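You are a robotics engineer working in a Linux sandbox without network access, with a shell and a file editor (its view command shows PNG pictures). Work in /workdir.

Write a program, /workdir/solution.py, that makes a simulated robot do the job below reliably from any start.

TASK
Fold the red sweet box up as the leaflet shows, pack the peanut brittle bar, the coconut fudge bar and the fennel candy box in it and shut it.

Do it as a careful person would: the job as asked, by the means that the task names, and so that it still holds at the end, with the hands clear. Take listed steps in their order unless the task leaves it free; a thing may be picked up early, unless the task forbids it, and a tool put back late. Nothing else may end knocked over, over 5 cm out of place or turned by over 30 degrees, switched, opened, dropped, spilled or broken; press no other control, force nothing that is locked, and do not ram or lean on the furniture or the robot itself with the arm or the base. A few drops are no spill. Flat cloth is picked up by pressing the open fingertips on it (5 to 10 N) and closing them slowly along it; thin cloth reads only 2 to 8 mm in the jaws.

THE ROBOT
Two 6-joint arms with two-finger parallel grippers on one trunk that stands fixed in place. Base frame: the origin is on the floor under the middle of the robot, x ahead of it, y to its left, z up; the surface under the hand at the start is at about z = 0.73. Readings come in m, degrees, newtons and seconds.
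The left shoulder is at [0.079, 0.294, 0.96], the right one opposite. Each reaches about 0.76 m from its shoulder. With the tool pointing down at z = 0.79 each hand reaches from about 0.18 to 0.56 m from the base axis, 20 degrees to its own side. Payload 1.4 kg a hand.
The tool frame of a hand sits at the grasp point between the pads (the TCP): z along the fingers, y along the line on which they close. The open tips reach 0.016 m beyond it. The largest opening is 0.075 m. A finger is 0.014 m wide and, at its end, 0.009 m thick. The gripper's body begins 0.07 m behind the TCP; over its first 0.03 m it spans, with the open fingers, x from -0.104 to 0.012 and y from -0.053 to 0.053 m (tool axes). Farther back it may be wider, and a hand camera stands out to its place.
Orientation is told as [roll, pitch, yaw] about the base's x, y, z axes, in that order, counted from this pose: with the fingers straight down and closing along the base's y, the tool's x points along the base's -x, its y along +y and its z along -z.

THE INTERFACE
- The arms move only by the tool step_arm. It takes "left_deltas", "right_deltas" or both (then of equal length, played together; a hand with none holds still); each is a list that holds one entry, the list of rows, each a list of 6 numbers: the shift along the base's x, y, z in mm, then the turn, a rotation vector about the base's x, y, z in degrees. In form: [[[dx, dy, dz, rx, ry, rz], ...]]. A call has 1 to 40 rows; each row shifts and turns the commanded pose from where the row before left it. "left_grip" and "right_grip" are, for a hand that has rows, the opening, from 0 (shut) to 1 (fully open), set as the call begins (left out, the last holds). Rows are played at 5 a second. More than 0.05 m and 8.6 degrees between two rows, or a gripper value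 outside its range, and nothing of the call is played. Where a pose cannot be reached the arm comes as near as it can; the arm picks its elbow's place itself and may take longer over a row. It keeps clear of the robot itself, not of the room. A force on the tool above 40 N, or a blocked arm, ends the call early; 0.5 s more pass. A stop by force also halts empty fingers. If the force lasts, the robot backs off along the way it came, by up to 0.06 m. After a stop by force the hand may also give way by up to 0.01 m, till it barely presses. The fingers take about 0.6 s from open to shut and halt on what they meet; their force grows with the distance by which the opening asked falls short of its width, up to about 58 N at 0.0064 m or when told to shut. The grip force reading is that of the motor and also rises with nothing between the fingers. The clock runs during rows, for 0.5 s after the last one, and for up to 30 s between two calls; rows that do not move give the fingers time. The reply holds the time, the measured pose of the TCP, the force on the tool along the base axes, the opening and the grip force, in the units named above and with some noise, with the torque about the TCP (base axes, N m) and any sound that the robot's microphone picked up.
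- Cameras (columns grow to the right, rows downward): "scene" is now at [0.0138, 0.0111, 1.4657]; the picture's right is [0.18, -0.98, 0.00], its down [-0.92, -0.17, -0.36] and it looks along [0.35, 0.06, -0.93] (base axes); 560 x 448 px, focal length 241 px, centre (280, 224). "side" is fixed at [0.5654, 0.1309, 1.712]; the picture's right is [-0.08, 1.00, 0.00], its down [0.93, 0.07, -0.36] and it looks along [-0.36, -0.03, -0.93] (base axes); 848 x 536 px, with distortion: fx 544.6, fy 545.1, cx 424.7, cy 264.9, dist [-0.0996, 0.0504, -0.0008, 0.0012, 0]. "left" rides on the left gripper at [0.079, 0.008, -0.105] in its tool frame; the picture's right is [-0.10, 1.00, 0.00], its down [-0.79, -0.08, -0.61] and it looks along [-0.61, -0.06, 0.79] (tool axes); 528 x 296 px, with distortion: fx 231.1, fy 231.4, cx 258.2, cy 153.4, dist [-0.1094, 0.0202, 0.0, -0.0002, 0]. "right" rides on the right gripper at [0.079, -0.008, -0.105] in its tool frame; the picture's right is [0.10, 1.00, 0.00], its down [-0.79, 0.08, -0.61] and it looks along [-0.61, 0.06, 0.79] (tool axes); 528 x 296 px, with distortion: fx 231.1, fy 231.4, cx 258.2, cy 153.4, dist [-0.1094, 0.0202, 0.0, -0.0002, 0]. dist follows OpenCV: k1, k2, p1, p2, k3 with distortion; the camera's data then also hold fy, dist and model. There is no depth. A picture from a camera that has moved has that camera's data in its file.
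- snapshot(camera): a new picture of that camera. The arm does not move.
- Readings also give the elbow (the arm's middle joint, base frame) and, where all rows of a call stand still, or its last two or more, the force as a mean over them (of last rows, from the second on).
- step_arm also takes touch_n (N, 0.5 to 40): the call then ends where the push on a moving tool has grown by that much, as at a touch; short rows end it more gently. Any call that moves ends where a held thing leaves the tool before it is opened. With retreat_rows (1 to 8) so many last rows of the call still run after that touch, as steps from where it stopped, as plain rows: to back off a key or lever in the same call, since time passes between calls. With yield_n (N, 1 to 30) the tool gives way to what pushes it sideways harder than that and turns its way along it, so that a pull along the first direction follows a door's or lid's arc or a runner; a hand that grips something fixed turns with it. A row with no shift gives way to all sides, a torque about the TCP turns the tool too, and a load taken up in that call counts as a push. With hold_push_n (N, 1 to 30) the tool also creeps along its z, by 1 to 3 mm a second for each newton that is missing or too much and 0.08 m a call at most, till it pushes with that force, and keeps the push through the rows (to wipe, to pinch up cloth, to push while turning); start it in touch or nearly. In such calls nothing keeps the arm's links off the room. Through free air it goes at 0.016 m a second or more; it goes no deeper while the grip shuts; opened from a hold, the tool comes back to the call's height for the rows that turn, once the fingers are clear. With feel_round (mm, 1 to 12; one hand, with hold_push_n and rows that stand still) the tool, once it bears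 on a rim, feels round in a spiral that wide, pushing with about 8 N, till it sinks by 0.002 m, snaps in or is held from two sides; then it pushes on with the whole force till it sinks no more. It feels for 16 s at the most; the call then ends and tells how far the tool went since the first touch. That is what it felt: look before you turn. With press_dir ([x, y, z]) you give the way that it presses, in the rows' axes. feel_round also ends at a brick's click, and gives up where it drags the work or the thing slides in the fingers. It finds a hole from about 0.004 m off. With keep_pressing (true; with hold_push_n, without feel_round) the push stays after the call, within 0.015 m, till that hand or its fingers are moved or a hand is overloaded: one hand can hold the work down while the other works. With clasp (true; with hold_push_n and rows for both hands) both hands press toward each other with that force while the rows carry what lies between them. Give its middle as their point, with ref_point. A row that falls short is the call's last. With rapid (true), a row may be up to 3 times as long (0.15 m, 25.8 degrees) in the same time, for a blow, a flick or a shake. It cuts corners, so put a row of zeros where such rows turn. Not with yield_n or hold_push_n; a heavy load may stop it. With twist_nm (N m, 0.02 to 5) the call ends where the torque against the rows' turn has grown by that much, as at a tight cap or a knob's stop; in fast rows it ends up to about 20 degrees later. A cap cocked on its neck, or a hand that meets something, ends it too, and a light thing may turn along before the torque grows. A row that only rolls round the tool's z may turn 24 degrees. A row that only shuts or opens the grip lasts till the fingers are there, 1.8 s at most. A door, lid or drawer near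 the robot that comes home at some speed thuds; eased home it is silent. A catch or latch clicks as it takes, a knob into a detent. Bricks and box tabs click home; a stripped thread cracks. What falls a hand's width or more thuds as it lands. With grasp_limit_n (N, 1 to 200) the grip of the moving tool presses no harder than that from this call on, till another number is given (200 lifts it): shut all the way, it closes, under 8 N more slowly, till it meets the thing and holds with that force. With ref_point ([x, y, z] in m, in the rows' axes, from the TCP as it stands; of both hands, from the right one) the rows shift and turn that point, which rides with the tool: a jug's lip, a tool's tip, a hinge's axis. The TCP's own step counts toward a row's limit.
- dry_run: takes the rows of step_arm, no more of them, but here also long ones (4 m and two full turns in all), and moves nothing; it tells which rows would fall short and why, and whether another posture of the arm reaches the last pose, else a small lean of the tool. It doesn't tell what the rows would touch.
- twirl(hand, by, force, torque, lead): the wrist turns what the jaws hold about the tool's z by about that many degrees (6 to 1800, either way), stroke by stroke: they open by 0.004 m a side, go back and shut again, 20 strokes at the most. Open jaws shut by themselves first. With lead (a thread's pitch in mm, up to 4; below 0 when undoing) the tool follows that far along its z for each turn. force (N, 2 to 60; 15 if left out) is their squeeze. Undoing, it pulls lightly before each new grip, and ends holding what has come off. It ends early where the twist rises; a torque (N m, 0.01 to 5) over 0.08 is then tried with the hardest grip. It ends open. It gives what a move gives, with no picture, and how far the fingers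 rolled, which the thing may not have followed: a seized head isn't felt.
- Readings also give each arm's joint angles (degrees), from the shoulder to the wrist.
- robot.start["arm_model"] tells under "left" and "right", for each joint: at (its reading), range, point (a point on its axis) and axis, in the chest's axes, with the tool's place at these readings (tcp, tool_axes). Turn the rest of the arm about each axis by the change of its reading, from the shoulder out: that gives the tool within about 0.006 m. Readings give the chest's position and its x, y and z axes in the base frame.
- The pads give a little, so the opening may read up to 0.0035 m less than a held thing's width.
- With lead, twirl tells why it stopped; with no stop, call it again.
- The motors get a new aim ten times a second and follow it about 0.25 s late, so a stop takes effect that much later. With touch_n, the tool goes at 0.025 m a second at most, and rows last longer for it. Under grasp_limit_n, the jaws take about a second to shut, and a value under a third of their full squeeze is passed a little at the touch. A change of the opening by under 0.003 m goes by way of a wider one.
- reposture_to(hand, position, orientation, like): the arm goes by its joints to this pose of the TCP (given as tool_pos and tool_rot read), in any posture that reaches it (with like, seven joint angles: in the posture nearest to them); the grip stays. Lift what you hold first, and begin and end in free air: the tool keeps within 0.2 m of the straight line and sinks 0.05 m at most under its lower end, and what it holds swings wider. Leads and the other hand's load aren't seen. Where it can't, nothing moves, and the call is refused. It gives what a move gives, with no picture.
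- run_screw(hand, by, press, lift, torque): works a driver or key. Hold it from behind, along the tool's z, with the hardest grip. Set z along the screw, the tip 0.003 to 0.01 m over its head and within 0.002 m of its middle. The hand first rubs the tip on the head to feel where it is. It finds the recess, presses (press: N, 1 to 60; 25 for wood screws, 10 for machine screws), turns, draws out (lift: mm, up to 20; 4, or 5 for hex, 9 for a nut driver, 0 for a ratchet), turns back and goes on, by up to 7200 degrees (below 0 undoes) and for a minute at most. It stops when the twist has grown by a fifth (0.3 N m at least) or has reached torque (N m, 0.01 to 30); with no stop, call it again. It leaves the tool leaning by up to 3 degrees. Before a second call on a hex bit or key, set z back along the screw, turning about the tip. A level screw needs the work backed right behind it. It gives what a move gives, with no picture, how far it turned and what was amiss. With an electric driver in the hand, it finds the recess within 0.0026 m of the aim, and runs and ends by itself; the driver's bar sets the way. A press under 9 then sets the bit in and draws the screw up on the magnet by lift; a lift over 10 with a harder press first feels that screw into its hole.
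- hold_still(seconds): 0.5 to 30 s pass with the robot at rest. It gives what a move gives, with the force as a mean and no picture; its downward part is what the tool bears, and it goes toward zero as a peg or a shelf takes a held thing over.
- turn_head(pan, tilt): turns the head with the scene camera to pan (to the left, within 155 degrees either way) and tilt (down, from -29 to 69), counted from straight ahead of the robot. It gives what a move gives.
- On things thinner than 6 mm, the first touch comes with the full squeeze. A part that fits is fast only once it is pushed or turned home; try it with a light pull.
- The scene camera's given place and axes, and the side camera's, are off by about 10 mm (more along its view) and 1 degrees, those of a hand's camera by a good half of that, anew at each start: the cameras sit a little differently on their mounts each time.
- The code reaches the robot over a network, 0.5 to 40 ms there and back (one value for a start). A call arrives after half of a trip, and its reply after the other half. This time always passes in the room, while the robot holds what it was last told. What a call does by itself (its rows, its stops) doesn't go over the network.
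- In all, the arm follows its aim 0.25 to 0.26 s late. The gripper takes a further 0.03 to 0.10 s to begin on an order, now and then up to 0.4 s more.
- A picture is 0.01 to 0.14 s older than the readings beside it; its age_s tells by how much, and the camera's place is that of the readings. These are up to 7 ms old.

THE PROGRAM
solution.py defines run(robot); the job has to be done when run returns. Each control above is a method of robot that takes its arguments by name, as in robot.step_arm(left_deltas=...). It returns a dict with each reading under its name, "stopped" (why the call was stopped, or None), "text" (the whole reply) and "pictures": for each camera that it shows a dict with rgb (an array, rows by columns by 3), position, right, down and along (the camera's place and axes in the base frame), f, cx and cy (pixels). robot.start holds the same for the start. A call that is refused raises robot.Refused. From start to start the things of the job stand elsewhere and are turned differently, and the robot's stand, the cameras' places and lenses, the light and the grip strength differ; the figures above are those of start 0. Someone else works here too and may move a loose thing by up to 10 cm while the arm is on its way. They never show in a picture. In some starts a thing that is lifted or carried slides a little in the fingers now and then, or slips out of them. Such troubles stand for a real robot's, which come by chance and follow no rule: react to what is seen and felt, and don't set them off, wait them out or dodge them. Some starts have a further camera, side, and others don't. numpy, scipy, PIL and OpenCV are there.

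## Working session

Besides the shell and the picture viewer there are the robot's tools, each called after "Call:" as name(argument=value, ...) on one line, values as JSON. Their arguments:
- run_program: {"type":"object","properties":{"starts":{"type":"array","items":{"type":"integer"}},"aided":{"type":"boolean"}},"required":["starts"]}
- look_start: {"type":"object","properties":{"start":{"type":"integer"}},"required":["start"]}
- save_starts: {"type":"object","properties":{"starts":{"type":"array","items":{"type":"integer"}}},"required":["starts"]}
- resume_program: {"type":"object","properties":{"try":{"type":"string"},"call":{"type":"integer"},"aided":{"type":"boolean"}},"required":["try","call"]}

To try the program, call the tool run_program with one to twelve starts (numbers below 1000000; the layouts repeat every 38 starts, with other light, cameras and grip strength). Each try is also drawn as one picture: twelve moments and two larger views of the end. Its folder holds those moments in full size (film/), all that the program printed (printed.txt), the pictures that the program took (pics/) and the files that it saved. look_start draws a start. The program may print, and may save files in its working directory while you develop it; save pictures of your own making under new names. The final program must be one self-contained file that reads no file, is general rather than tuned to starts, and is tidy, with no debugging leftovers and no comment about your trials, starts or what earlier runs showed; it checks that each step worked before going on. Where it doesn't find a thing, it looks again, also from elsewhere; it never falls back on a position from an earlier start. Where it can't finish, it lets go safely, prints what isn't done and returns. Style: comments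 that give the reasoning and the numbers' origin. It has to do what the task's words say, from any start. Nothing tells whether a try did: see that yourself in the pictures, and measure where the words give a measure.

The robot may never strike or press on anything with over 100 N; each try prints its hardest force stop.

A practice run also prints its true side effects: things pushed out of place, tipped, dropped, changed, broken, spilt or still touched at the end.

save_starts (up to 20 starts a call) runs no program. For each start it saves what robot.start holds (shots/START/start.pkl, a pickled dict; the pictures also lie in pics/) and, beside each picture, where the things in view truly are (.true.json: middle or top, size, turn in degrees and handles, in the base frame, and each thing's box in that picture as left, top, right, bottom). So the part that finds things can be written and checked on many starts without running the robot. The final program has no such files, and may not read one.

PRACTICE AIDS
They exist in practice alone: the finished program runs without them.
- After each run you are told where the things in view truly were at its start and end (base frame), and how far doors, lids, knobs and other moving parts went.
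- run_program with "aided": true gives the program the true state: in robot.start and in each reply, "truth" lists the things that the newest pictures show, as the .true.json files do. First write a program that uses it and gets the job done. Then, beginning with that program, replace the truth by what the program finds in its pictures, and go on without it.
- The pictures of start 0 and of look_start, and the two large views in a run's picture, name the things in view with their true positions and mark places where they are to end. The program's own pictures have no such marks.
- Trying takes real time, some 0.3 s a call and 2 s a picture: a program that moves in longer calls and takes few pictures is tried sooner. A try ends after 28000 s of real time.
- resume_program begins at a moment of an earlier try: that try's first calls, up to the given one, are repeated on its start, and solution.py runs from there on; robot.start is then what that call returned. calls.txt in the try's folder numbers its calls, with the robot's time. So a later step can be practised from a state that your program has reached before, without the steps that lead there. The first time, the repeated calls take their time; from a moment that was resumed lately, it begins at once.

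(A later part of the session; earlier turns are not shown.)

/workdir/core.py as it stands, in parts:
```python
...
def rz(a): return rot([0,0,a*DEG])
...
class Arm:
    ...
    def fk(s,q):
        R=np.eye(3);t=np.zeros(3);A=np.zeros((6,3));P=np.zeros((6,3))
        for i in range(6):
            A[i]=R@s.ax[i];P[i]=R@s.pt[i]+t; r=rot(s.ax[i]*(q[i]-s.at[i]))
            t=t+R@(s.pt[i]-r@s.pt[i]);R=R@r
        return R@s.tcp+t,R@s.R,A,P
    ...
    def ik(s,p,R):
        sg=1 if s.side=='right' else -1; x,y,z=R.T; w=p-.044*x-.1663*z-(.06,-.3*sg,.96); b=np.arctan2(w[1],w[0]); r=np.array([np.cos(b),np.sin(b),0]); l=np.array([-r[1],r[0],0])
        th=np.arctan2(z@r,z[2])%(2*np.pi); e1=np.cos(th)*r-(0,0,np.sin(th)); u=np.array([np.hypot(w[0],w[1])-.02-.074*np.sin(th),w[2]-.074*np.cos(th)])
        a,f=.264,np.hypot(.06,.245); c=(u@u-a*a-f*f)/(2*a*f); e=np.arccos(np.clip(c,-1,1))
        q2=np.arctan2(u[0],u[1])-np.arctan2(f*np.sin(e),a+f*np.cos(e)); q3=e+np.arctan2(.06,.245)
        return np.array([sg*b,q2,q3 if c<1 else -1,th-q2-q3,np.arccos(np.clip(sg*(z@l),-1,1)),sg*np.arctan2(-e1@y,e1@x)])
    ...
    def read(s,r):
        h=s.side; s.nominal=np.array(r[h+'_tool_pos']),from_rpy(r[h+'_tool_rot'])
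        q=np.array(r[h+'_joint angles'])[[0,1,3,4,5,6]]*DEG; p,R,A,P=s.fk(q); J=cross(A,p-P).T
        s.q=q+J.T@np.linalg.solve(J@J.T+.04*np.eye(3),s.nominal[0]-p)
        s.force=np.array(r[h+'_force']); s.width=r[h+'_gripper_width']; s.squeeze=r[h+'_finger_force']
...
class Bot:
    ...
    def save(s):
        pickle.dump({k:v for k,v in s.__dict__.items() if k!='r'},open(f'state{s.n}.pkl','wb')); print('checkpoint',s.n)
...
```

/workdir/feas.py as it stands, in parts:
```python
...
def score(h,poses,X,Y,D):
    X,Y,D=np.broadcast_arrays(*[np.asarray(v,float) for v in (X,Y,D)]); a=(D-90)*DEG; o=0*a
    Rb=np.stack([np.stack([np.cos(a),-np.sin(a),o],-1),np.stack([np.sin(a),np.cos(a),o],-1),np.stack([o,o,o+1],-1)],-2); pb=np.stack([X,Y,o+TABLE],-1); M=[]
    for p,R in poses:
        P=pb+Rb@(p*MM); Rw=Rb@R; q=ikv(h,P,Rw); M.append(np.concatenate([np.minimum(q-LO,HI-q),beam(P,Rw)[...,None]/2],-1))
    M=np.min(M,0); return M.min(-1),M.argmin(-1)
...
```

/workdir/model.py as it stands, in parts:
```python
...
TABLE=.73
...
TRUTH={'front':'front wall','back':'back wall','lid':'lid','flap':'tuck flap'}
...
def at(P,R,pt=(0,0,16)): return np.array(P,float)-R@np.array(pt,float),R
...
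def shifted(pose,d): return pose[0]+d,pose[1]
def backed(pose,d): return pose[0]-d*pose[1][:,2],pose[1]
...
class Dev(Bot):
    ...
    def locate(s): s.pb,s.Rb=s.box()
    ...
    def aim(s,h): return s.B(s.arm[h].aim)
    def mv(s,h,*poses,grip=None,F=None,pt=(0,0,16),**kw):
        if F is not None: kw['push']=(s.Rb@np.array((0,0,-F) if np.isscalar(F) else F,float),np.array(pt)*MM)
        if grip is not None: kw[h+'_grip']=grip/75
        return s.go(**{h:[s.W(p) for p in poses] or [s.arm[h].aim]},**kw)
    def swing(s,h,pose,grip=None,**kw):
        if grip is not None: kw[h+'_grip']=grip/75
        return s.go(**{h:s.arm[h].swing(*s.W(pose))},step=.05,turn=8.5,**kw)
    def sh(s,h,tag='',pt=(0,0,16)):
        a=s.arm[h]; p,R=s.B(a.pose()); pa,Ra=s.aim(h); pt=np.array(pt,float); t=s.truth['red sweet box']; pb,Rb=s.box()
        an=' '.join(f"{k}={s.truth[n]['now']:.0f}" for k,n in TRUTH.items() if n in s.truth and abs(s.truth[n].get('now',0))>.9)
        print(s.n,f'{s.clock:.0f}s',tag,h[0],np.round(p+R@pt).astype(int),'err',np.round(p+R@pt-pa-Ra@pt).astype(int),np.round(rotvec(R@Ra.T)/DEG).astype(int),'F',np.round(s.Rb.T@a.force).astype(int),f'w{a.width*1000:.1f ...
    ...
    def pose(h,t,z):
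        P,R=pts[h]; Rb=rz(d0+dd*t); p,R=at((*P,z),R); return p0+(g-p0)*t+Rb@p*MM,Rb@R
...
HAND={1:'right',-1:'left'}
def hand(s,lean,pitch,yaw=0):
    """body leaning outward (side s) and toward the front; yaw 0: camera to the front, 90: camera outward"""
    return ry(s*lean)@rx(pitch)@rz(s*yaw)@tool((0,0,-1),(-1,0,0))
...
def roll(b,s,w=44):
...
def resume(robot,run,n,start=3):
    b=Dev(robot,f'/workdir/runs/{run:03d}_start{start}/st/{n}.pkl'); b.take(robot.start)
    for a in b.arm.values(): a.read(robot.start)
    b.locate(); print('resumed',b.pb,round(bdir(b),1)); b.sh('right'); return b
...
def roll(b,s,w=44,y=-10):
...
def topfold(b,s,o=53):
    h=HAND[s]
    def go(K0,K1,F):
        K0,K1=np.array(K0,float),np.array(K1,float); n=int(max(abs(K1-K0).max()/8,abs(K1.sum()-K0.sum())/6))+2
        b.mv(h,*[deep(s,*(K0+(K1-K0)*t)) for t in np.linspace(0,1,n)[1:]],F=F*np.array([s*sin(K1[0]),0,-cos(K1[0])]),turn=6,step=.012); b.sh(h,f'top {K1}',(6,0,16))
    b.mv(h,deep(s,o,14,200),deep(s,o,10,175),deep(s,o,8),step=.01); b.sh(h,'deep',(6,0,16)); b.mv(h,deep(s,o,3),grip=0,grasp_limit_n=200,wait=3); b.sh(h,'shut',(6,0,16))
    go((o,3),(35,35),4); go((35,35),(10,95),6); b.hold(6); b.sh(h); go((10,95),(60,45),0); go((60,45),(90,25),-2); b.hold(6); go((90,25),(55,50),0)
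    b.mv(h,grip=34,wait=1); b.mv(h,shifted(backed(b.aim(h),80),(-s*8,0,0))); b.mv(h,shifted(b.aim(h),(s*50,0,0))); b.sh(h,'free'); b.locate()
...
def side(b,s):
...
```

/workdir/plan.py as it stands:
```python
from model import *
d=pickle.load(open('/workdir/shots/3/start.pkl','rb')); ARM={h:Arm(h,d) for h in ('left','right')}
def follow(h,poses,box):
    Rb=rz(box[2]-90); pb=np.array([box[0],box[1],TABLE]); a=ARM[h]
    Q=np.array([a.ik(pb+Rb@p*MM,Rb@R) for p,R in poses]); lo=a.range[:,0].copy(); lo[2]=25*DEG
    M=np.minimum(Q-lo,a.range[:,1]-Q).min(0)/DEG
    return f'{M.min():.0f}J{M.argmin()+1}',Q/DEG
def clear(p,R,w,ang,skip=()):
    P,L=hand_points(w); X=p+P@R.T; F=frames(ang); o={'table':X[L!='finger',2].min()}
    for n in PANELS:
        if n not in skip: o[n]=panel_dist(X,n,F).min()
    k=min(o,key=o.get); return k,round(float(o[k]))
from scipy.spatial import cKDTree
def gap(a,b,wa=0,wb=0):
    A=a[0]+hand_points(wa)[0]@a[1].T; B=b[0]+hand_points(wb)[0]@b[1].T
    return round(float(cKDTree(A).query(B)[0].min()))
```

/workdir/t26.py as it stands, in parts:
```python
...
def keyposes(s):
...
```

Call:
resume_program(try="runs/072_start3", call=183, aided=true)

```text
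start 3: the program ran to its end; ended at 503 s after 76 calls; force stops 1, the hardest at 51 N; side effects: sweet box is still touched; sweet box right side is still touched; sweet box right inner is still touched; sweet box left roll is still touched; sweet box left inner is still touched; picture: runs/073_start3/film.png
truly, at the start (base frame, m): red sweet box middle [0.414, -0.085, 0.731], turned -94.0 degrees; peanut brittle bar middle [0.222, 0.152, 0.738], turned 72.0 degrees; red sweet box inside top [0.418, -0.085, 0.733], turned -94.0 degrees; coconut fudge bar middle [0.377, 0.342, 0.738], turned -89.0 degrees; fennel candy box middle [0.375, 0.215, 0.739], turned -135.0 degrees; red sweet box front wall middle [0.323, -0.079, 0.731], turned to 0.0 degrees (shut 90.0, open 0.0); red sweet box right front ear middle [0.316, -0.195, 0.731], turned to -0.0 degrees (shut 90.0, open 0.0); red sweet box left front ear middle [0.332, 0.037, 0.731], turned to -0.0 degrees (shut 90.0, open 0.0); red sweet box right outer wall middle [0.405, -0.211, 0.731], turned to -0.0 degrees (shut 90.0, open 0.0); red sweet box left outer wall middle [0.422, 0.041, 0.731], turned to -0.0 degrees (shut 90.0, open 0.0); red sweet box right wall top middle [0.403, -0.246, 0.731], turned to 0.0 degrees (shut 90.0, open 0.0); red sweet box back wall middle [0.505, -0.091, 0.731], turned to -0.0 degrees (shut 90.0, open 0.0); red sweet box left wall top middle [0.425, 0.077, 0.731], turned to 0.0 degrees (shut 90.0, open 0.0); red sweet box right inner wall middle [0.4, -0.282, 0.731], turned to 0.0 degrees (shut 90.0, open 0.0); red sweet box right back ear middle [0.496, -0.207, 0.731], turned to 0.0 degrees (shut 90.0, open 0.0); red sweet box left back ear middle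 [0.512, 0.025, 0.731], turned to 0.0 degrees (shut 90.0, open 0.0)
truly, at the end (base frame, m): red sweet box middle [0.413, -0.12, 0.732], turned -96.0 degrees; peanut brittle bar middle [0.222, 0.152, 0.738], turned 72.0 degrees; red sweet box inside top [0.417, -0.12, 0.734], turned -96.0 degrees; coconut fudge bar middle [0.377, 0.342, 0.738], turned -89.0 degrees; fennel candy box middle [0.374, 0.216, 0.739], turned -135.0 degrees; red sweet box right wall top middle [0.403, -0.208, 0.798], turned to 84.1 degrees (shut 90.0, open 0.0); red sweet box left outer wall middle [0.425, -0.004, 0.755], turned to 45.9 degrees (shut 90.0, open 0.0); red sweet box right inner wall middle [0.403, -0.205, 0.766], turned to 96.3 degrees (shut 90.0, open 0.0); red sweet box right outer wall middle [0.403, -0.212, 0.765], turned to 90.4 degrees (shut 90.0, open 0.0); red sweet box left front ear middle [0.386, -0.027, 0.765], turned to 91.9 degrees (shut 90.0, open 0.0); red sweet box right front ear middle [0.367, -0.205, 0.766], turned to 90.0 degrees (shut 90.0, open 0.0); red sweet box left wall top middle [0.427, 0.018, 0.781], turned to 45.1 degrees (shut 90.0, open 0.0); red sweet box left inner wall middle [0.424, -0.01, 0.799], turned to 63.2 degrees (shut 90.0, open 0.0); red sweet box left back ear middle [0.458, -0.031, 0.765], turned to 82.7 degrees (shut 90.0, open 0.0); red sweet box front wall middle [0.351, -0.113, 0.764], turned to 84.4 degrees (shut 90.0, open 0.0); red sweet box right lid wing middle [0.473, -0.232, 0.855], turned to -1.3 degrees (shut 90.0, open 0.0)
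truly, parts that move: red sweet box front wall turns from 90 (shut) to 0 (open) degrees: 0 at the start, 0 to 85.1 on the way, 84.4 at the end; red sweet box right front ear turns from 90 (shut) to 0 (open) degrees: -0 at the start, -0 to 90.1 on the way, 90 at the end; red sweet box left front ear turns from 90 (shut) to 0 (open) degrees: -0 at the start, -15.7 to 158.7 on the way, 91.9 at the end; red sweet box right outer wall turns from 90 (shut) to 0 (open) degrees: -0 at the start, -0 to 90.4 on the way, 90.4 at the end; red sweet box left outer wall turns from 90 (shut) to 0 (open) degrees: -0 at the start, -0.1 to 81.3 on the way, 45.9 at the end; red sweet box right wall top turns from 90 (shut) to 0 (open) degrees: 0 at the start, 0 to 93.5 on the way, 84.1 at the end; red sweet box back wall turns from 90 (shut) to 0 (open) degrees: -0 at the start, -0 to 91.2 on the way, 83.7 at the end; red sweet box left wall top turns from 90 (shut) to 0 (open) degrees: 0 at the start, -1.5 to 90.9 on the way, 45.1 at the end
87s half l [-122   -2   21] err [-6  6 -9] [-1  0  2] F [-11  -4   5] w73.1/9 front=84 back=84 lid=-1 fearR=90 bearR=90 outerR=90 topR=85 innerR=96 wingR=-1 fearL=92 bearL=87 outerL=28 topL=50 innerL=17 wingL=-2 | box [10  6  2] -2.7 0
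249 489s up l [-104    0   21] err [-9  8 -9] [1 2 2] F [-11  -1   0] w73.3/10 front=84 back=84 lid=-1 fearR=90 bearR=90 outerR=90 topR=85 innerR=96 wingR=-1 fearL=92 bearL=87 outerL=42 topL=59 innerL=23 | box [14  7  2] -3.1 0
250 490s A 170 l [-102    0   23] err [-7  8 -7] [1 2 2] F [-9 -4  1] w67.7/14 front=84 back=84 lid=-1 fearR=90 bearR=90 outerR=90 topR=85 innerR=96 wingR=-1 fearL=92 bearL=87 outerL=47 topL=7 innerL=80 | box [14  7  2] -3.2 0
251 491s A 190 l [-95  -1  28] err [ 0  7 -2] [1 1 1] F [-8 -1  3] w66.5/53 front=84 back=84 lid=-1 fearR=90 bearR=90 outerR=90 topR=85 innerR=96 wingR=-1 fearL=92 bearL=87 outerL=57 innerL=88 | box [14  7  2] -3.0 0
252 492s A 210 l [-86  -2  32] err [9 6 2] [ 2 -1  0] F [-8 -3  5] w66.5/53 front=84 back=84 lid=-1 fearR=90 bearR=90 outerR=90 topR=85 innerR=96 wingR=-1 fearL=92 bearL=87 outerL=65 innerL=88 | box [14  7  2] -3.2 0
253 493s A 230 l [-80  -3  33] err [14  5  2] [ 1 -2  0] F [-4 -1  2] w66.4/53 front=84 back=84 lid=-1 fearR=90 bearR=90 outerR=90 topR=85 innerR=96 wingR=-1 fearL=92 bearL=87 outerL=70 topL=4 innerL=88 | box [13  7  2] -3.0 0
254 495s A 248 l [-85  -4  28] err [10  4 -2] [ 1 -1  0] F [-7 -1  2] w66.4/53 front=84 back=84 lid=-1 fearR=90 bearR=90 outerR=90 topR=84 innerR=96 wingR=-1 fearL=92 bearL=87 outerL=69 topL=18 innerL=88 | box [11  6  2] -3.0 0
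255 497s shut l [-80  -2  27] err [10  0 -3] [ 1 -1  0] F [-4 -2  4] w66.6/52 front=84 back=84 lid=-1 fearR=90 bearR=90 outerR=90 topR=84 innerR=96 wingR=-1 fearL=92 bearL=88 outerL=62 topL=26 innerL=90 | box [9 6 2] -2.6 0
257 500s F12 l [-78  -8  24] err [12  0 -2] [ 1 -1 -1] F [-3  1 16] w67.1/14 front=84 back=84 lid=-1 fearR=90 bearR=90 outerR=90 topR=84 innerR=96 wingR=-1 fearL=92 bearL=88 outerL=62 topL=27 innerL=89 | box [9 6 2] -2.6 0
258 501s F20 l [-100  -15    4] err [-10  -7 -21] [-3  1  1] F [-3  2 21] w60.9/11 front=84 back=84 lid=-1 fearR=90 bearR=90 outerR=90 topR=84 innerR=96 wingR=-1 fearL=92 bearL=83 outerL=46 topL=45 innerL=63 | box [9 5 2] -1.8 0
259 503s F24 l [-101  -17    1] err [-11  -9 -21] [-3  2  0] F [-4  4 27] w60.7/10 front=84 back=84 lid=-1 fearR=90 bearR=90 outerR=90 topR=84 innerR=96 wingR=-1 fearL=92 bearL=83 outerL=46 topL=45 innerL=63 | box [9 5 2] -1.8 0
checkpoint 259
```

```bash
cd /workdir; sed 's/front=84 back=8. //; s/fearR=90 bearR=90 outerR=90 topR=8. innerR=9. //; s/wing.=-. //g' runs/073_start3/printed.txt | head -62 | cut -c1-200
```

```text
resumed [ 0.41 -0.11  0.73] -0.5
183 361s  r [85 -5 24] err [-3  1  4] [0 1 1] F [ 0  0 -1] w30.2/0 front=84 back=91 | box [0 0 3] 0.0 1
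   ik left 3.6 [ 25.  46.  94.  25.  71. 118.]
   ik left 3.6 [ 25.  46.  94.  25.  71. 118.]
NOTE 184 {'left hand out of reach, approached as far as the arm can': 'row 1 (row 1: joint 6 at its end (1 is at the shoulder); short by 0.038 m and 6.0 degrees)'}
   ik left 4.1 [ 24.  47.  94.  25.  69. 118.]
187 366s  l [-178   -5  111] err [-1 -1 -5] [0 1 0] F [ 2  3 -2] w23.9/0 front=84 back=91 | box [0 0 1] 0.0 0
189 368s shut r [89 -8 43] err [-1  0  3] [0 0 1] F [ 0 -3  2] w8.4/60 front=84 back=91 lid=-1 | box [-1  1  2] -0.0 0
190 370s carried r [94 -7 43] err [4 1 3] [0 0 0] F [-1 -5  8] w8.4/60 front=84 back=91 lid=-1 | box [4 1 2] -1.0 0
192 375s at l [-136   81   11] err [-3  0 -7] [1 1 1] F [-3 -1  2] w0.0/46 front=84 back=91 lid=-1 | box [0 1 2] -0.2 0
193 376s ear 15 l [-142   56   10] err [-4  0 -7] [1 1 1] F [ 2  3 -3] w0.0/46 front=84 back=91 lid=-1 bearL=5 | box [ 1 -2  2] 1.9 0
194 378s ear 50 l [-133   27   10] err [-3 -3 -7] [0 0 1] F [0 2 4] w0.0/46 front=84 back=91 lid=-1 bearL=38 | box [ 2 -3  2] 2.6 0
195 379s ear 85 l [-107   11   12] err [-2 -1 -4] [1 0 1] F [-4  2 -2] w0.0/46 front=84 back=91 lid=-1 bearL=78 | box [ 2 -3  2] 2.5 0
196 381s ear 125 l [-77  16  12] err [-4  3 -4] [1 0 1] F [-8  0  1] w0.0/46 front=84 back=91 lid=-1 bearL=141 | box [ 1 -2  2] 1.7 0
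NOTE 197 {'left hand out of reach, approached as far as the arm can': 'row 2 (row 2: the arm would meet the other arm; short by 0.008 m and 2.0 degrees)'}
197 382s ear 150 l [-69  19  13] err [0 0 0] [0 0 0] F [-8 -1  1] w0.0/46 front=84 back=91 lid=-1 bearL=149 | box [ 1 -2  1] 1.7 0
NOTE 199 {'left hand out of reach, approached as far as the arm can': 'row 1 (row 1: the arm would meet the other arm; short by 0.009 m and 2.0 degrees)'}
   OFF 199 left [-19.   9.  10.] 15.7 [  0.6 -14.8  30.1 -33.1  -2.7  -4.9]
NOTE 201 {'left hand out of reach, approached as far as the arm can': "row 3 (row 3: the arm would meet the robot's body; short by 0.004 m and 0.0 degrees)"}
201 391s free l [-171   24   41] err [0 0 0] [0 0 0] F [ 3  0 -4] w0.0/46 front=84 back=91 lid=-1 bearL=88 | box [ 2 -1  1] 1.5 0
202 393s carried r [90 -8 43] err [6 1 3] [ 0 -1  2] F [3 3 7] w8.4/60 front=84 back=90 lid=-1 fearL=-16 bearL=88 | box [ 1 -3  1] 1.4 0
204 398s at l [-129  -89   18] err [1 3 4] [0 0 0] F [-2 -3  2] w0.0/46 front=84 back=90 lid=-1 bearL=88 | box [-1  0  1] -0.8 0
205 399s ear 15 l [-137  -53   24] err [1 7 6] [ 1 -1  0] F [-1 -4  1] w0.0/46 front=84 back=90 lid=-1 fearL=17 bearL=87 | box [-1  2  2] -1.8 0
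206 400s ear 50 l [-126  -28   27] err [3 4 7] [ 0 -1  0] F [-3 -4  2] w0.0/46 front=84 back=90 lid=-1 fearL=50 bearL=87 | box [0 3 2] -2.3 0
207 402s ear 85 l [-102  -18   28] err [ 4 -3  6] [ 0 -1  0] F [-2 -1  2] w0.0/46 front=84 back=90 lid=-1 fearL=88 bearL=87 | box [0 3 2] -2.3 0
208 403s ear 125 l [-68 -18  26] err [2 0 4] [ 0 -1  0] F [-5 -4  2] w0.0/46 front=84 back=90 lid=-1 fearL=133 bearL=87 | box [0 3 1] -2.3 0
209 404s ear 150 l [-56 -28  23] err [-2  0  3] [0 0 0] F [-6 -4  2] w0.0/46 front=84 back=90 lid=-1 fearL=158 bearL=87 | box [0 3 1] -2.3 0
213 413s free l [-177  -19   56] err [1 1 4] [1 0 0] F [ 2  1 -2] w0.0/46 front=84 back=90 lid=-1 fearL=92 bearL=87 | box [0 2 1] -2.4 0
checkpoint 213
219 422s shut l [-227  -15    1] err [-2  0  1] [-1  0  0] F [-1 -1 18] w69.4/6 front=84 back=90 lid=-1 fearL=92 bearL=87 | box [-1  0  1] 0.0 0
221 426s tilt l [-160   -9    4] err [-2  0 -4] [ 0 -1  1] F [-5 -1 18] w56.0/0 front=84 back=90 lid=-1 fearL=102 bearL=103 topL=8 innerL=39 | box [-1  0  1] -0.3 0
NOTE 223 {'left hand out of reach, approached as far as the arm can': 'row 1 (row 1: the arm would meet the other arm; short by 0.022 m and 3.0 degrees)'}
NOTE 224 {'left hand out of reach, approached as far as the arm can': 'row 1 (row 1: the arm would meet the other arm; short by 0.02 m and 1.0 degrees)'}
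225 433s free l [-190  -19   11] err [-20 -12 -55] [-4  1 -1] F [0 6 2] w74.7/2 front=84 back=90 lid=-1 fearL=92 bearL=88 innerL=16 | box [0 0 1] -0.3 0
   OFF 226 left [12. 12. 36.] 11.7 [  0.8 -13.3   1.6  12.2  11.    5.5]
STOPPED 227 stopped in row 4 (left hand): the force on the tool passed its limit at 51 N (the readings are from after the stop); the commanded pose is now the measured one
   OFF 227 left [24. -9.  0.] 15.6 [ 6.1 -6.3 -1.1  8.4 19.7  4.1]
227 437s in l [-208  -20   29] err [0 0 0] [0 0 0] F [-1  1  0] w48.2/0 front=84 back=90 lid=-1 fearL=92 bearL=88 innerL=13 | box [-2  0  2] 0.0 0
229 441s shut l [-193    3   29] err [ 0  3 -3] [1 1 0] F [ 0  3 -2] w2.1/60 front=84 back=90 lid=-1 fearL=92 bearL=87 outerL=1 topL=9 innerL=37 | box [-3  0  2] 0.0 0
NOTE 230 {'left hand out of reach, approached as far as the arm can': 'row 19 (row 19: the arm would meet the other arm; short by 0.009 m and 3.0 degrees)'}
230 445s side 92 104 l [-101    0  108] err [0 0 0] [0 0 0] F [-6 -2  0] w2.1/60 front=84 back=90 lid=-1 fearL=92 bearL=89 outerL=78 topL=4 innerL=19 | box [-2 -1  2] 0.6 0
NOTE 232 {'left hand out of reach, approached as far as the arm can': 'row 1 (row 1: the arm would meet the other arm; short by 0.009 m and 1.0 degrees)'}
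   OFF 232 left [ 9. 67. -8.] 30.6 [-17.5 -19.6  39.1 -40.1 -30.   -4.6]
232 450s side 50 70 l [-97   0 109] err [0 0 0] [0 0 0] F [-6 -3 -1] w2.1/60 front=84 back=90 lid=-1 fearL=92 bearL=89 outerL=81 topL=3 innerL=17 | box [-2 -1  2] 0.0 0
233 451s open l [-92  -1 109] err [ 6 -1  0] [ 0 -1  0] F [-2 -1  1] w30.0/0 front=84 back=90 lid=-1 fearL=92 bearL=88 outerL=75 topL=4 innerL=21 | box [-2 -1  2] 0.1 0
234 453s deep l [-105   -4   68] err [6 4 2] [ 1 -1  0] F [0 1 2] w30.0/1 front=84 back=90 lid=-1 fearL=92 bearL=88 outerL=69 topL=2 innerL=17 | box [-2 -1  1] 0.2 0
235 455s shut l [-108   -6   64] err [ 3  2 -2] [0 0 0] F [1 2 1] w2.3/61 front=84 back=90 lid=-1 fearL=92 bearL=88 outerL=77 innerL=2 | box [-2 -1  2] 0.0 0
236 456s top [35. 35.] l [-144   -5   40] err [3 3 0] [ 0 -1  1] F [-1 -3  7] w2.3/60 front=84 back=90 lid=-1 fearL=92 bearL=88 outerL=37 topL=31 innerL=2 | box [-2 -1  2] -0.1 0
237 458s top [10. 95.] l [-151   -2   15] err [6 6 0] [ 1 -1  0] F [-6 -4  8] w2.4/60 front=84 back=90 lid=-1 fearL=92 bearL=87 outerL=11 topL=90 innerL=5 | box [3 1 2] -0.8 0
238 465s  l [-150    4   16] err [ 6  6 -1] [ 1 -1  0] F [-5 -2  8] w2.4/60 front=84 back=90 lid=-1 fearL=92 bearL=87 outerL=10 topL=91 innerL=4 | box [3 1 2] -0.5 0
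239 467s top [60. 45.] l [-128   -3   57] err [-2  5 -3] [1 1 0] F [-7 -3  0] w2.3/60 front=84 back=90 lid=-1 fearL=92 bearL=87 outerL=56 topL=48 innerL=2 | box [2 0 2] 0.0 0
NOTE 240 {'left hand out of reach, approached as far as the arm can': 'row 1 (row 1: the arm would meet the other arm; short by 0.013 m and 2.0 degrees)'}
240 468s top [90. 25.] l [-126   -4   57] err [0 0 0] [0 0 0] F [-7 -2  0] w2.3/59 front=84 back=90 lid=-1 fearL=92 bearL=87 outerL=56 topL=48 innerL=2 | box [2 0 2] 0.0 0
NOTE 242 {'left hand out of reach, approached as far as the arm can': 'row 1 (row 1: the arm would meet the other arm; short by 0.01 m and 3.0 degrees)'}
242 475s top [55. 50.] l [-126   -5   57] err [0 0 0] [0 0 0] F [-5 -1  1] w2.3/60 front=84 back=90 lid=-1 fearL=92 bearL=87 outerL=56 topL=48 innerL=2 | box [2 0 2] -0.0 0
NOTE 244 {'left hand out of reach, approached as far as the arm can': 'row 1 (row 1: the arm would meet the other arm; short by 0.036 m and 1.0 degrees)'}
245 478s free l [-163   -4   54] err [ 8 -2 -4] [ 0 -1  0] F [ 4  4 -1] w34.5/0 front=84 back=90 lid=-1 fearL=92 bearL=87 outerL=31 topL=50 innerL=14 | box [0 0 2] -0.1 0
247 484s at l [-172  -15   14] err [ 9 -2 -4] [ 0 -1 -1] F [-1 -2  4] w72.2/0 lid=-1 fearL=92 bearL=87 outerL=17 topL=47 innerL=13 | box [-2  3  2] -1.0 0
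248 487s half l [-122   -2   21] err [-6  6 -9] [-1  0  2] F [-11  -4   5] w73.1/9 lid=-1 fearL=92 bearL=87 outerL=28 topL=50 innerL=17 | box [10  6  2] -2.7 0
249 489s up l [-104    0   21] err [-9  8 -9] [1 2 2] F [-11  -1   0] w73.3/10 lid=-1 fearL=92 bearL=87 outerL=42 topL=59 innerL=23 | box [14  7  2] -3.1 0
250 490s A 170 l [-102    0   23] err [-7  8 -7] [1 2 2] F [-9 -4  1] w67.7/14 lid=-1 fearL=92 bearL=87 outerL=47 topL=7 innerL=80 | box [14  7  2] -3.2 0
251 491s A 190 l [-95  -1  28] err [ 0  7 -2] [1 1 1] F [-8 -1  3] w66.5/53 lid=-1 fearL=92 bearL=87 outerL=57 innerL=88 | box [14  7  2] -3.0 0
```

View /workdir/runs/073_start3/film.png

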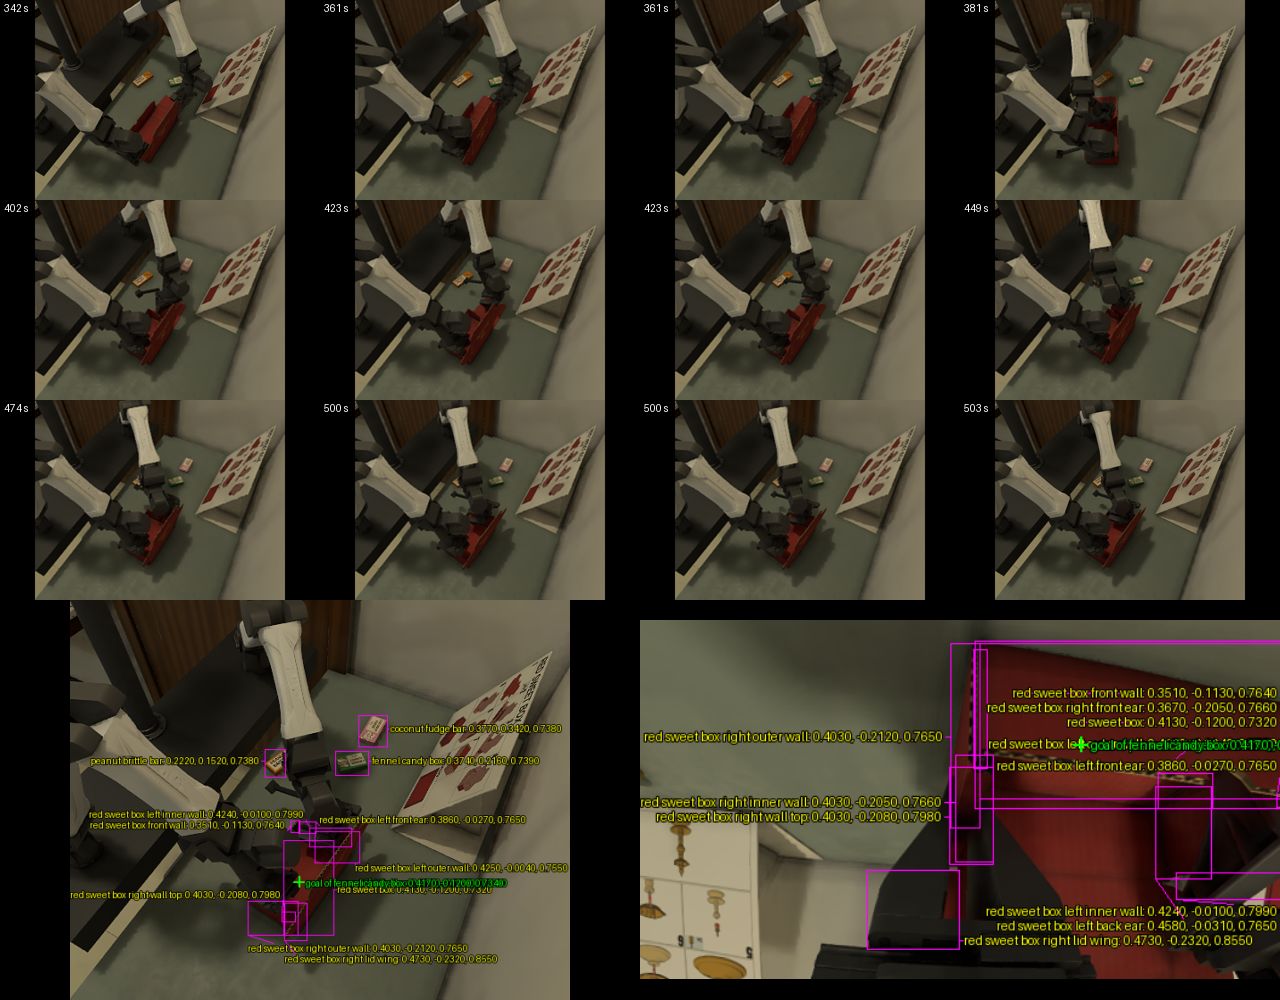

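```bash
cd /workdir; cat > t27.py <<'E'
from model import *
import glob,re
def chain(a):
    p,R,A,P=a.fk(a.q); w=p+R@(-.044,0,-.1663); return dict(tip=p,palm=p+R@(-.044,0,-.07),w=w,j5=P[4],j4=P[3],el=P[2],j6=P[5])
def seg(a,b,c,d):
    t=np.linspace(0,1,21)[:,None]; return np.linalg.norm((a+(b-a)*t)[:,None]-(c+(d-c)*t)[None],axis=2).min()*1000
for f in sorted(glob.glob('runs/*/printed.txt')):
    d=os.path.dirname(f); txt=open(f).read(); ns={int(m.group(1)):m.group(2) for m in re.finditer(r'NOTE (\d+) .*?(other arm|robot.s body)',txt)}
    if not os.path.isdir(d+'/st'): continue
    best=None
    for g in glob.glob(d+'/st/*.pkl'):
        n=int(os.path.basename(g)[:-4]); s=pickle.load(open(g,'rb')); L,R=chain(s['arm']['left']),chain(s['arm']['right'])
        S=[('tip','palm'),('palm','w'),('w','j4'),('j4','el')]; M=np.array([[seg(L[a],L[b],R[c],R[e]) for c,e in S] for a,b in S])
        if ns.get(n)=='other arm': print(d,n,'HIT',M[1:,1:].round().astype(int).tolist())
        elif best is None or M[1:,1:].min()<best[1][1:,1:].min(): best=(n,M)
    if best and best[1][1:,1:].min()<200: print(d,best[0],'ok ',best[1][1:,1:].round().astype(int).tolist())
E
python3 t27.py
```

```text
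runs/045_start3 71 ok  [[136, 180, 212], [180, 194, 212], [220, 217, 219]]
runs/046_start3 80 ok  [[141, 203, 238], [206, 245, 258], [259, 283, 283]]
runs/047_start3 71 ok  [[180, 257, 302], [222, 277, 303], [257, 294, 305]]
runs/055_start3 98 ok  [[136, 203, 247], [199, 238, 260], [256, 273, 277]]
runs/056_start3 82 ok  [[158, 189, 190], [251, 243, 242], [309, 276, 265]]
runs/057_start3 102 ok  [[125, 156, 215], [173, 176, 217], [199, 199, 220]]
runs/058_start3 130 ok  [[131, 182, 191], [169, 186, 191], [233, 220, 218]]
runs/059_start3 126 ok  [[144, 169, 229], [154, 154, 194], [154, 154, 194]]
runs/060_start3 136 ok  [[158, 209, 259], [208, 221, 248], [231, 231, 248]]
runs/061_start3 137 ok  [[167, 217, 265], [218, 231, 258], [242, 242, 258]]
runs/062_start3 153 ok  [[165, 213, 269], [218, 231, 265], [242, 242, 265]]
runs/063_start3 158 ok  [[164, 198, 254], [226, 231, 263], [251, 251, 265]]
runs/064_start3 154 ok  [[138, 156, 206], [158, 158, 184], [165, 165, 184]]
runs/065_start3 170 ok  [[176, 241, 296], [223, 260, 294], [258, 270, 294]]
runs/066_start3 169 ok  [[161, 214, 268], [216, 234, 267], [248, 249, 268]]
runs/067_start3 171 ok  [[166, 203, 258], [225, 230, 261], [248, 248, 263]]
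runs/073_start3 224 HIT [[137, 148, 199], [120, 120, 151], [120, 120, 151]]
runs/073_start3 223 HIT [[137, 148, 199], [120, 120, 151], [120, 120, 151]]
runs/073_start3 197 HIT [[150, 162, 180], [161, 160, 160], [171, 160, 160]]
runs/073_start3 244 HIT [[152, 152, 178], [152, 152, 174], [181, 175, 177]]
runs/073_start3 242 HIT [[154, 154, 180], [154, 154, 176], [183, 177, 179]]
runs/073_start3 240 HIT [[155, 155, 181], [155, 155, 176], [183, 177, 180]]
runs/073_start3 230 HIT [[154, 154, 159], [158, 154, 159], [210, 187, 187]]
runs/073_start3 232 HIT [[151, 151, 156], [155, 151, 156], [208, 184, 184]]
runs/073_start3 199 HIT [[150, 162, 180], [161, 160, 160], [171, 160, 160]]
runs/073_start3 222 ok  [[135, 148, 199], [119, 119, 151], [119, 119, 151]]
```

```bash
cd /workdir; python3 - <<'E'
import re
s=open('model.py').read()
s=s.replace("""an=' '.join(f"{k}={s.truth[n]['now']:.0f}" for k,n in TRUTH.items() if n in s.truth and abs(s.truth[n].get('now',0))>.9)""",
"""now={k:round(s.truth[n].get('now',0)) for k,n in TRUTH.items() if n in s.truth}; old=getattr(s,'shown',{}); ch={k:v for k,v in now.items() if abs(v-old.get(k,0))>1}; s.shown={**old,**ch}; an=' '.join(f'{k}={v}' for k,v in ch.items())""")
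open('model.py','w').write(s)
E
cat > solution.py <<'E'
import sys; sys.path.insert(0,'/workdir')
from model import *
@guard
def run(robot):
    b=resume(robot,73,213); b.lenient=True; h='right'
    b.mv(h,F=0); b.mv(h,grip=26,wait=2); b.mv(h,backed(b.aim(h),50)); b.mv(h,shifted(b.aim(h),(110,0,20))); b.sh(h); b.locate()
    side(b,-1)
    p=at((90,-8,40),hand(1,0,25,0)); b.mv(h,backed(p,50),p); b.mv(h,grip=0,grasp_limit_n=200,wait=3); b.mv(h,F=12); b.sh(h,'holds'); b.locate()
    roll(b,-1); b.save()
E
```

```text
(no output)
```

Call:
resume_program(try="runs/073_start3", call=213, aided=true)

```text
start 3: the program ran to its end; ended at 456 s after 24 calls; force stops 0; side effects: none; picture: runs/074_start3/film.png
truly, at the start (base frame, m): red sweet box middle [0.414, -0.085, 0.731], turned -94.0 degrees; peanut brittle bar middle [0.222, 0.152, 0.738], turned 72.0 degrees; red sweet box inside top [0.418, -0.085, 0.733], turned -94.0 degrees; coconut fudge bar middle [0.377, 0.342, 0.738], turned -89.0 degrees; fennel candy box middle [0.375, 0.215, 0.739], turned -135.0 degrees; red sweet box front wall middle [0.323, -0.079, 0.731], turned to 0.0 degrees (shut 90.0, open 0.0); red sweet box right front ear middle [0.316, -0.195, 0.731], turned to -0.0 degrees (shut 90.0, open 0.0); red sweet box left front ear middle [0.332, 0.037, 0.731], turned to -0.0 degrees (shut 90.0, open 0.0); red sweet box right outer wall middle [0.405, -0.211, 0.731], turned to -0.0 degrees (shut 90.0, open 0.0); red sweet box left outer wall middle [0.422, 0.041, 0.731], turned to -0.0 degrees (shut 90.0, open 0.0); red sweet box right wall top middle [0.403, -0.246, 0.731], turned to 0.0 degrees (shut 90.0, open 0.0); red sweet box back wall middle [0.505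, -0.091, 0.731], turned to -0.0 degrees (shut 90.0, open 0.0); red sweet box left wall top middle [0.425, 0.077, 0.731], turned to 0.0 degrees (shut 90.0, open 0.0); red sweet box right inner wall middle [0.4, -0.282, 0.731], turned to 0.0 degrees (shut 90.0, open 0.0); red sweet box right back ear middle [0.496, -0.207, 0.731], turned to 0.0 degrees (shut 90.0, open 0.0); red sweet box left back ear middle [0.512, 0.025, 0.731], turned to 0.0 degrees (shut 90.0, open 0.0)
truly, at the end (base frame, m): red sweet box middle [0.408, -0.163, 0.731], turned -94.0 degrees; peanut brittle bar middle [0.222, 0.152, 0.738], turned 72.0 degrees; red sweet box inside top [0.412, -0.163, 0.733], turned -94.0 degrees; coconut fudge bar middle [0.377, 0.342, 0.738], turned -89.0 degrees; fennel candy box middle [0.375, 0.215, 0.739], turned -135.0 degrees; red sweet box right wall top middle [0.401, -0.253, 0.797], turned to 83.1 degrees (shut 90.0, open 0.0); red sweet box left inner wall middle [0.422, 0.028, 0.751], turned to 35.6 degrees (shut 90.0, open 0.0); red sweet box right front ear middle [0.366, -0.25, 0.765], turned to 89.6 degrees (shut 90.0, open 0.0); red sweet box right outer wall middle [0.401, -0.256, 0.764], turned to 89.6 degrees (shut 90.0, open 0.0); red sweet box right lid wing middle [0.464, -0.273, 0.854], turned to -1.3 degrees (shut 90.0, open 0.0); red sweet box right inner wall middle [0.402, -0.249, 0.765], turned to 96.2 degrees (shut 90.0, open 0.0); red sweet box left wall top middle [0.42, -0.001, 0.732], turned to 0.8 degrees (shut 90.0, open 0.0); red sweet box left lid wing middle [0.479, -0.061, 0.854], turned to -1.4 degrees (shut 90.0, open 0.0); red sweet box left outer wall middle [0.417, -0.037, 0.732], turned to 0.0 degrees (shut 90.0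, open 0.0); red sweet box left front ear middle [0.379, -0.07, 0.765], turned to 90.5 degrees (shut 90.0, open 0.0); red sweet box left back ear middle [0.448, -0.073, 0.763], turned to 86.0 degrees (shut 90.0, open 0.0)
truly, parts that move: red sweet box front wall turns from 90 (shut) to 0 (open) degrees: 0 at the start, 0 to 84.5 on the way, 84.5 at the end; red sweet box right front ear turns from 90 (shut) to 0 (open) degrees: -0 at the start, -0 to 90 on the way, 89.6 at the end; red sweet box left front ear turns from 90 (shut) to 0 (open) degrees: -0 at the start, -11.1 to 156.5 on the way, 90.5 at the end; red sweet box right outer wall turns from 90 (shut) to 0 (open) degrees: -0 at the start, -0 to 90.4 on the way, 89.6 at the end; red sweet box left outer wall turns from 90 (shut) to 0 (open) degrees: -0 at the start, -0.1 to 10.4 on the way, 0 at the end; red sweet box right wall top turns from 90 (shut) to 0 (open) degrees: 0 at the start, 0 to 84.2 on the way, 83.1 at the end; red sweet box back wall turns from 90 (shut) to 0 (open) degrees: -0 at the start, -0 to 91.2 on the way, 90 at the end; red sweet box left wall top turns from 90 (shut) to 0 (open) degrees: 0 at the start, -0.6 to 12.7 on the way, 0.8 at the end
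resumed [ 0.41 -0.11  0.73] -3.9
213 412s  r [89 -5 44] err [6 1 4] [1 0 0] F [3 1 6] w8.7/60 front=84 back=90 fearR=90 bearR=90 outerR=90 topR=84 innerR=97 fearL=91 bearL=84 | box [0 0 1] 0.0 0
217 417s  r [191 -30 107] err [-2 -3  2] [0 1 1] F [-1  2 -1] w26.6/0  | box [-3  0  1] -0.2 0
223 426s shut l [-226  -15    1] err [-2  0  1] [-1  0  0] F [-1  0 18] w68.1/10  | box [0 0 2] 0.0 0
225 429s tilt l [-160   -9    4] err [-2  0 -3] [ 0 -1  1] F [-2  0 16] w54.7/2 fearL=98 bearL=101 topL=7 innerL=40 wingL=-2 | box [0 0 1] 0.0 0
229 436s free l [-171   -4   70] err [0 3 4] [0 0 0] F [ 4  5 -1] w74.4/0 fearL=91 bearL=86 topL=0 innerL=20 | box [15  0  1] 1.0 0
231 441s in l [-204    3   32] err [0 3 3] [0 0 0] F [ 0 -2  2] w50.5/0 innerL=17 | box [1 2 1] -1.8 0
233 444s shut l [-189    5   40] err [4 5 7] [ 0 -2  0] F [0 1 2] w1.2/60 topL=4 innerL=34 | box [23  5  1] -1.3 0
234 449s side 92 104 l [-72   4 119] err [9 4 7] [ 1 -3  0] F [-7 -5 -1] w1.2/60 outerL=10 topL=13 innerL=67 | box [77  6 17] 0.0 10
236 455s side 50 70 l [-153    4  100] err [-1  4  5] [ 0 -1  0] F [ 4  3 -1] w1.2/60 outerL=6 topL=5 innerL=50 | box [35  4 14] -1.0 7
237 456s open l [-153    1   97] err [-1  1  2] [ 0 -1  0] F [1 1 1] w30.2/0 outerL=0 topL=1 innerL=36 | box [40  3  1] -1.0 0
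   ik left 11.0 [ 12.  72. 124. -88.  34.  76.]
   ik left 22.9 [ 13.  74. 122. -88.  35.  79.]
ABORT
```

```bash
cd /workdir; cat >> model.py <<'E'
def frontpose(s,x=48,lean=42,z=40,pit=0): return at((s*x,-59,z),hand(s,lean,0,90))
def holdfront(b,s,F=8,**k):
    h=HAND[s]; p=frontpose(s,**k); b.swing(h,shifted(backed(p,50),(0,0,25)),grip=34); b.mv(h,backed(p,30),p,step=.015); b.mv(h,grip=0,grasp_limit_n=200,wait=3); b.mv(h,F=F); b.sh(h,'holds'); b.locate()
def unhold(b,s):
    h=HAND[s]; b.mv(h,F=0); b.mv(h,grip=26,wait=2); b.mv(h,shifted(backed(b.aim(h),45),(0,0,15))); b.locate()
E
cat >> plan.py <<'E'
def chain(h,pose,box):
    Rb=rz(box[2]-90); a=ARM[h]; q=a.ik(np.array([box[0],box[1],TABLE])+Rb@pose[0]*MM,Rb@pose[1]); p,R,A,P=a.fk(q); return [p+R@(-.044,0,-.07),p+R@(-.044,0,-.1663),P[3],P[2]]
def apart(pl,pr,box):
    t=np.linspace(0,1,11)[:,None]; L,R=[np.vstack([a+(b-a)*t for a,b in zip(c,c[1:])]) for c in (chain('left',pl,box),chain('right',pr,box))]
    return round(np.linalg.norm(L[:,None]-R[None],axis=2).min()*1000)
E
python3 - <<'E'
exec(open('/workdir/t26.py').read().split('for box')[0])
box=(.41,-.11,-3)
for s in (1,-1):
  for x,l in ((48,35),(48,45),(40,55)):
    H=frontpose(s,x,l); K=keyposes(-s); o=f'{s} {x} {l} {score(HAND[s],[H],*box)[0]:.0f} {clear(*H,3,dict(front=90,back=88,fearR=90,fearL=90,bearR=90,bearL=90,outerR=90,topR=90,innerR=90,outerL=90,topL=90,innerL=90),("front",))} '
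    for k,P in K.items(): o+=f'| {k} '+' '.join(f'{apart(*((p,H) if s>0 else (H,p)),box)}/{gap(p,H,40,3)}' for p in P[-3:])
    print(o)
E
```

```text
1 48 35 43 ('topR', 9) | ear+1 176/70 132/22 119/22| ear-1 219/38 204/24 187/12| straddle 268/167 193/97 130/66| scoop 366/245 329/217 236/117| deep 267/157 182/84 122/10| roll 227/104 185/78 158/55
1 48 45 40 ('innerR', 3) | ear+1 191/93 148/44 135/43| ear-1 234/61 219/47 201/32| straddle 284/191 210/121 146/77| scoop 382/259 345/219 253/140| deep 283/165 199/104 136/30| roll 243/113 200/100 174/78
1 40 55 34 ('topR', -1) | ear+1 198/101 156/58 144/46| ear-1 240/77 225/62 207/48| straddle 291/187 218/136 155/77| scoop 389/252 351/212 261/155| deep 290/159 208/119 146/44| roll 250/110 208/93 182/83
-1 48 35 62 ('topL', 9) | ear+1 175/70 131/22 119/22| ear-1 219/38 204/24 186/12| straddle 268/167 193/97 137/66| scoop 366/245 329/217 236/117| deep 267/157 182/84 122/10| roll 227/104 185/78 158/55
-1 48 45 54 ('innerL', 3) | ear+1 191/93 148/44 135/43| ear-1 234/61 218/47 201/32| straddle 284/191 210/121 153/77| scoop 382/259 344/219 252/140| deep 283/165 199/104 136/30| roll 242/113 200/100 174/78
-1 40 55 47 ('topL', -1) | ear+1 197/101 156/58 144/46| ear-1 240/77 225/62 207/48| straddle 291/187 218/136 160/77| scoop 389/252 351/212 261/155| deep 290/159 208/119 146/44| roll 249/110 207/93 182/83
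```

```bash
cd /workdir; sed -i 's/def frontpose(s,x=48,lean=42,z=40,pit=0)/def frontpose(s,x=46,lean=45,z=45,pit=0)/; s/go((60,45),(90,25),-2); b.hold(6); go((90,25),(55,50),0)/go((60,45),(91,15),-2); b.hold(6); go((91,15),(55,50),0)/' model.py
cat > solution.py <<'E'
import sys; sys.path.insert(0,'/workdir')
from model import *
@guard
def run(robot):
    b=resume(robot,73,213); h='right'
    b.mv(h,F=0); b.mv(h,grip=26,wait=2); b.mv(h,backed(b.aim(h),55)); b.locate()
    holdfront(b,1)
    side(b,-1); b.save(); b.lenient=True
    roll(b,-1); b.save()
E
```

```text
(no output)
```

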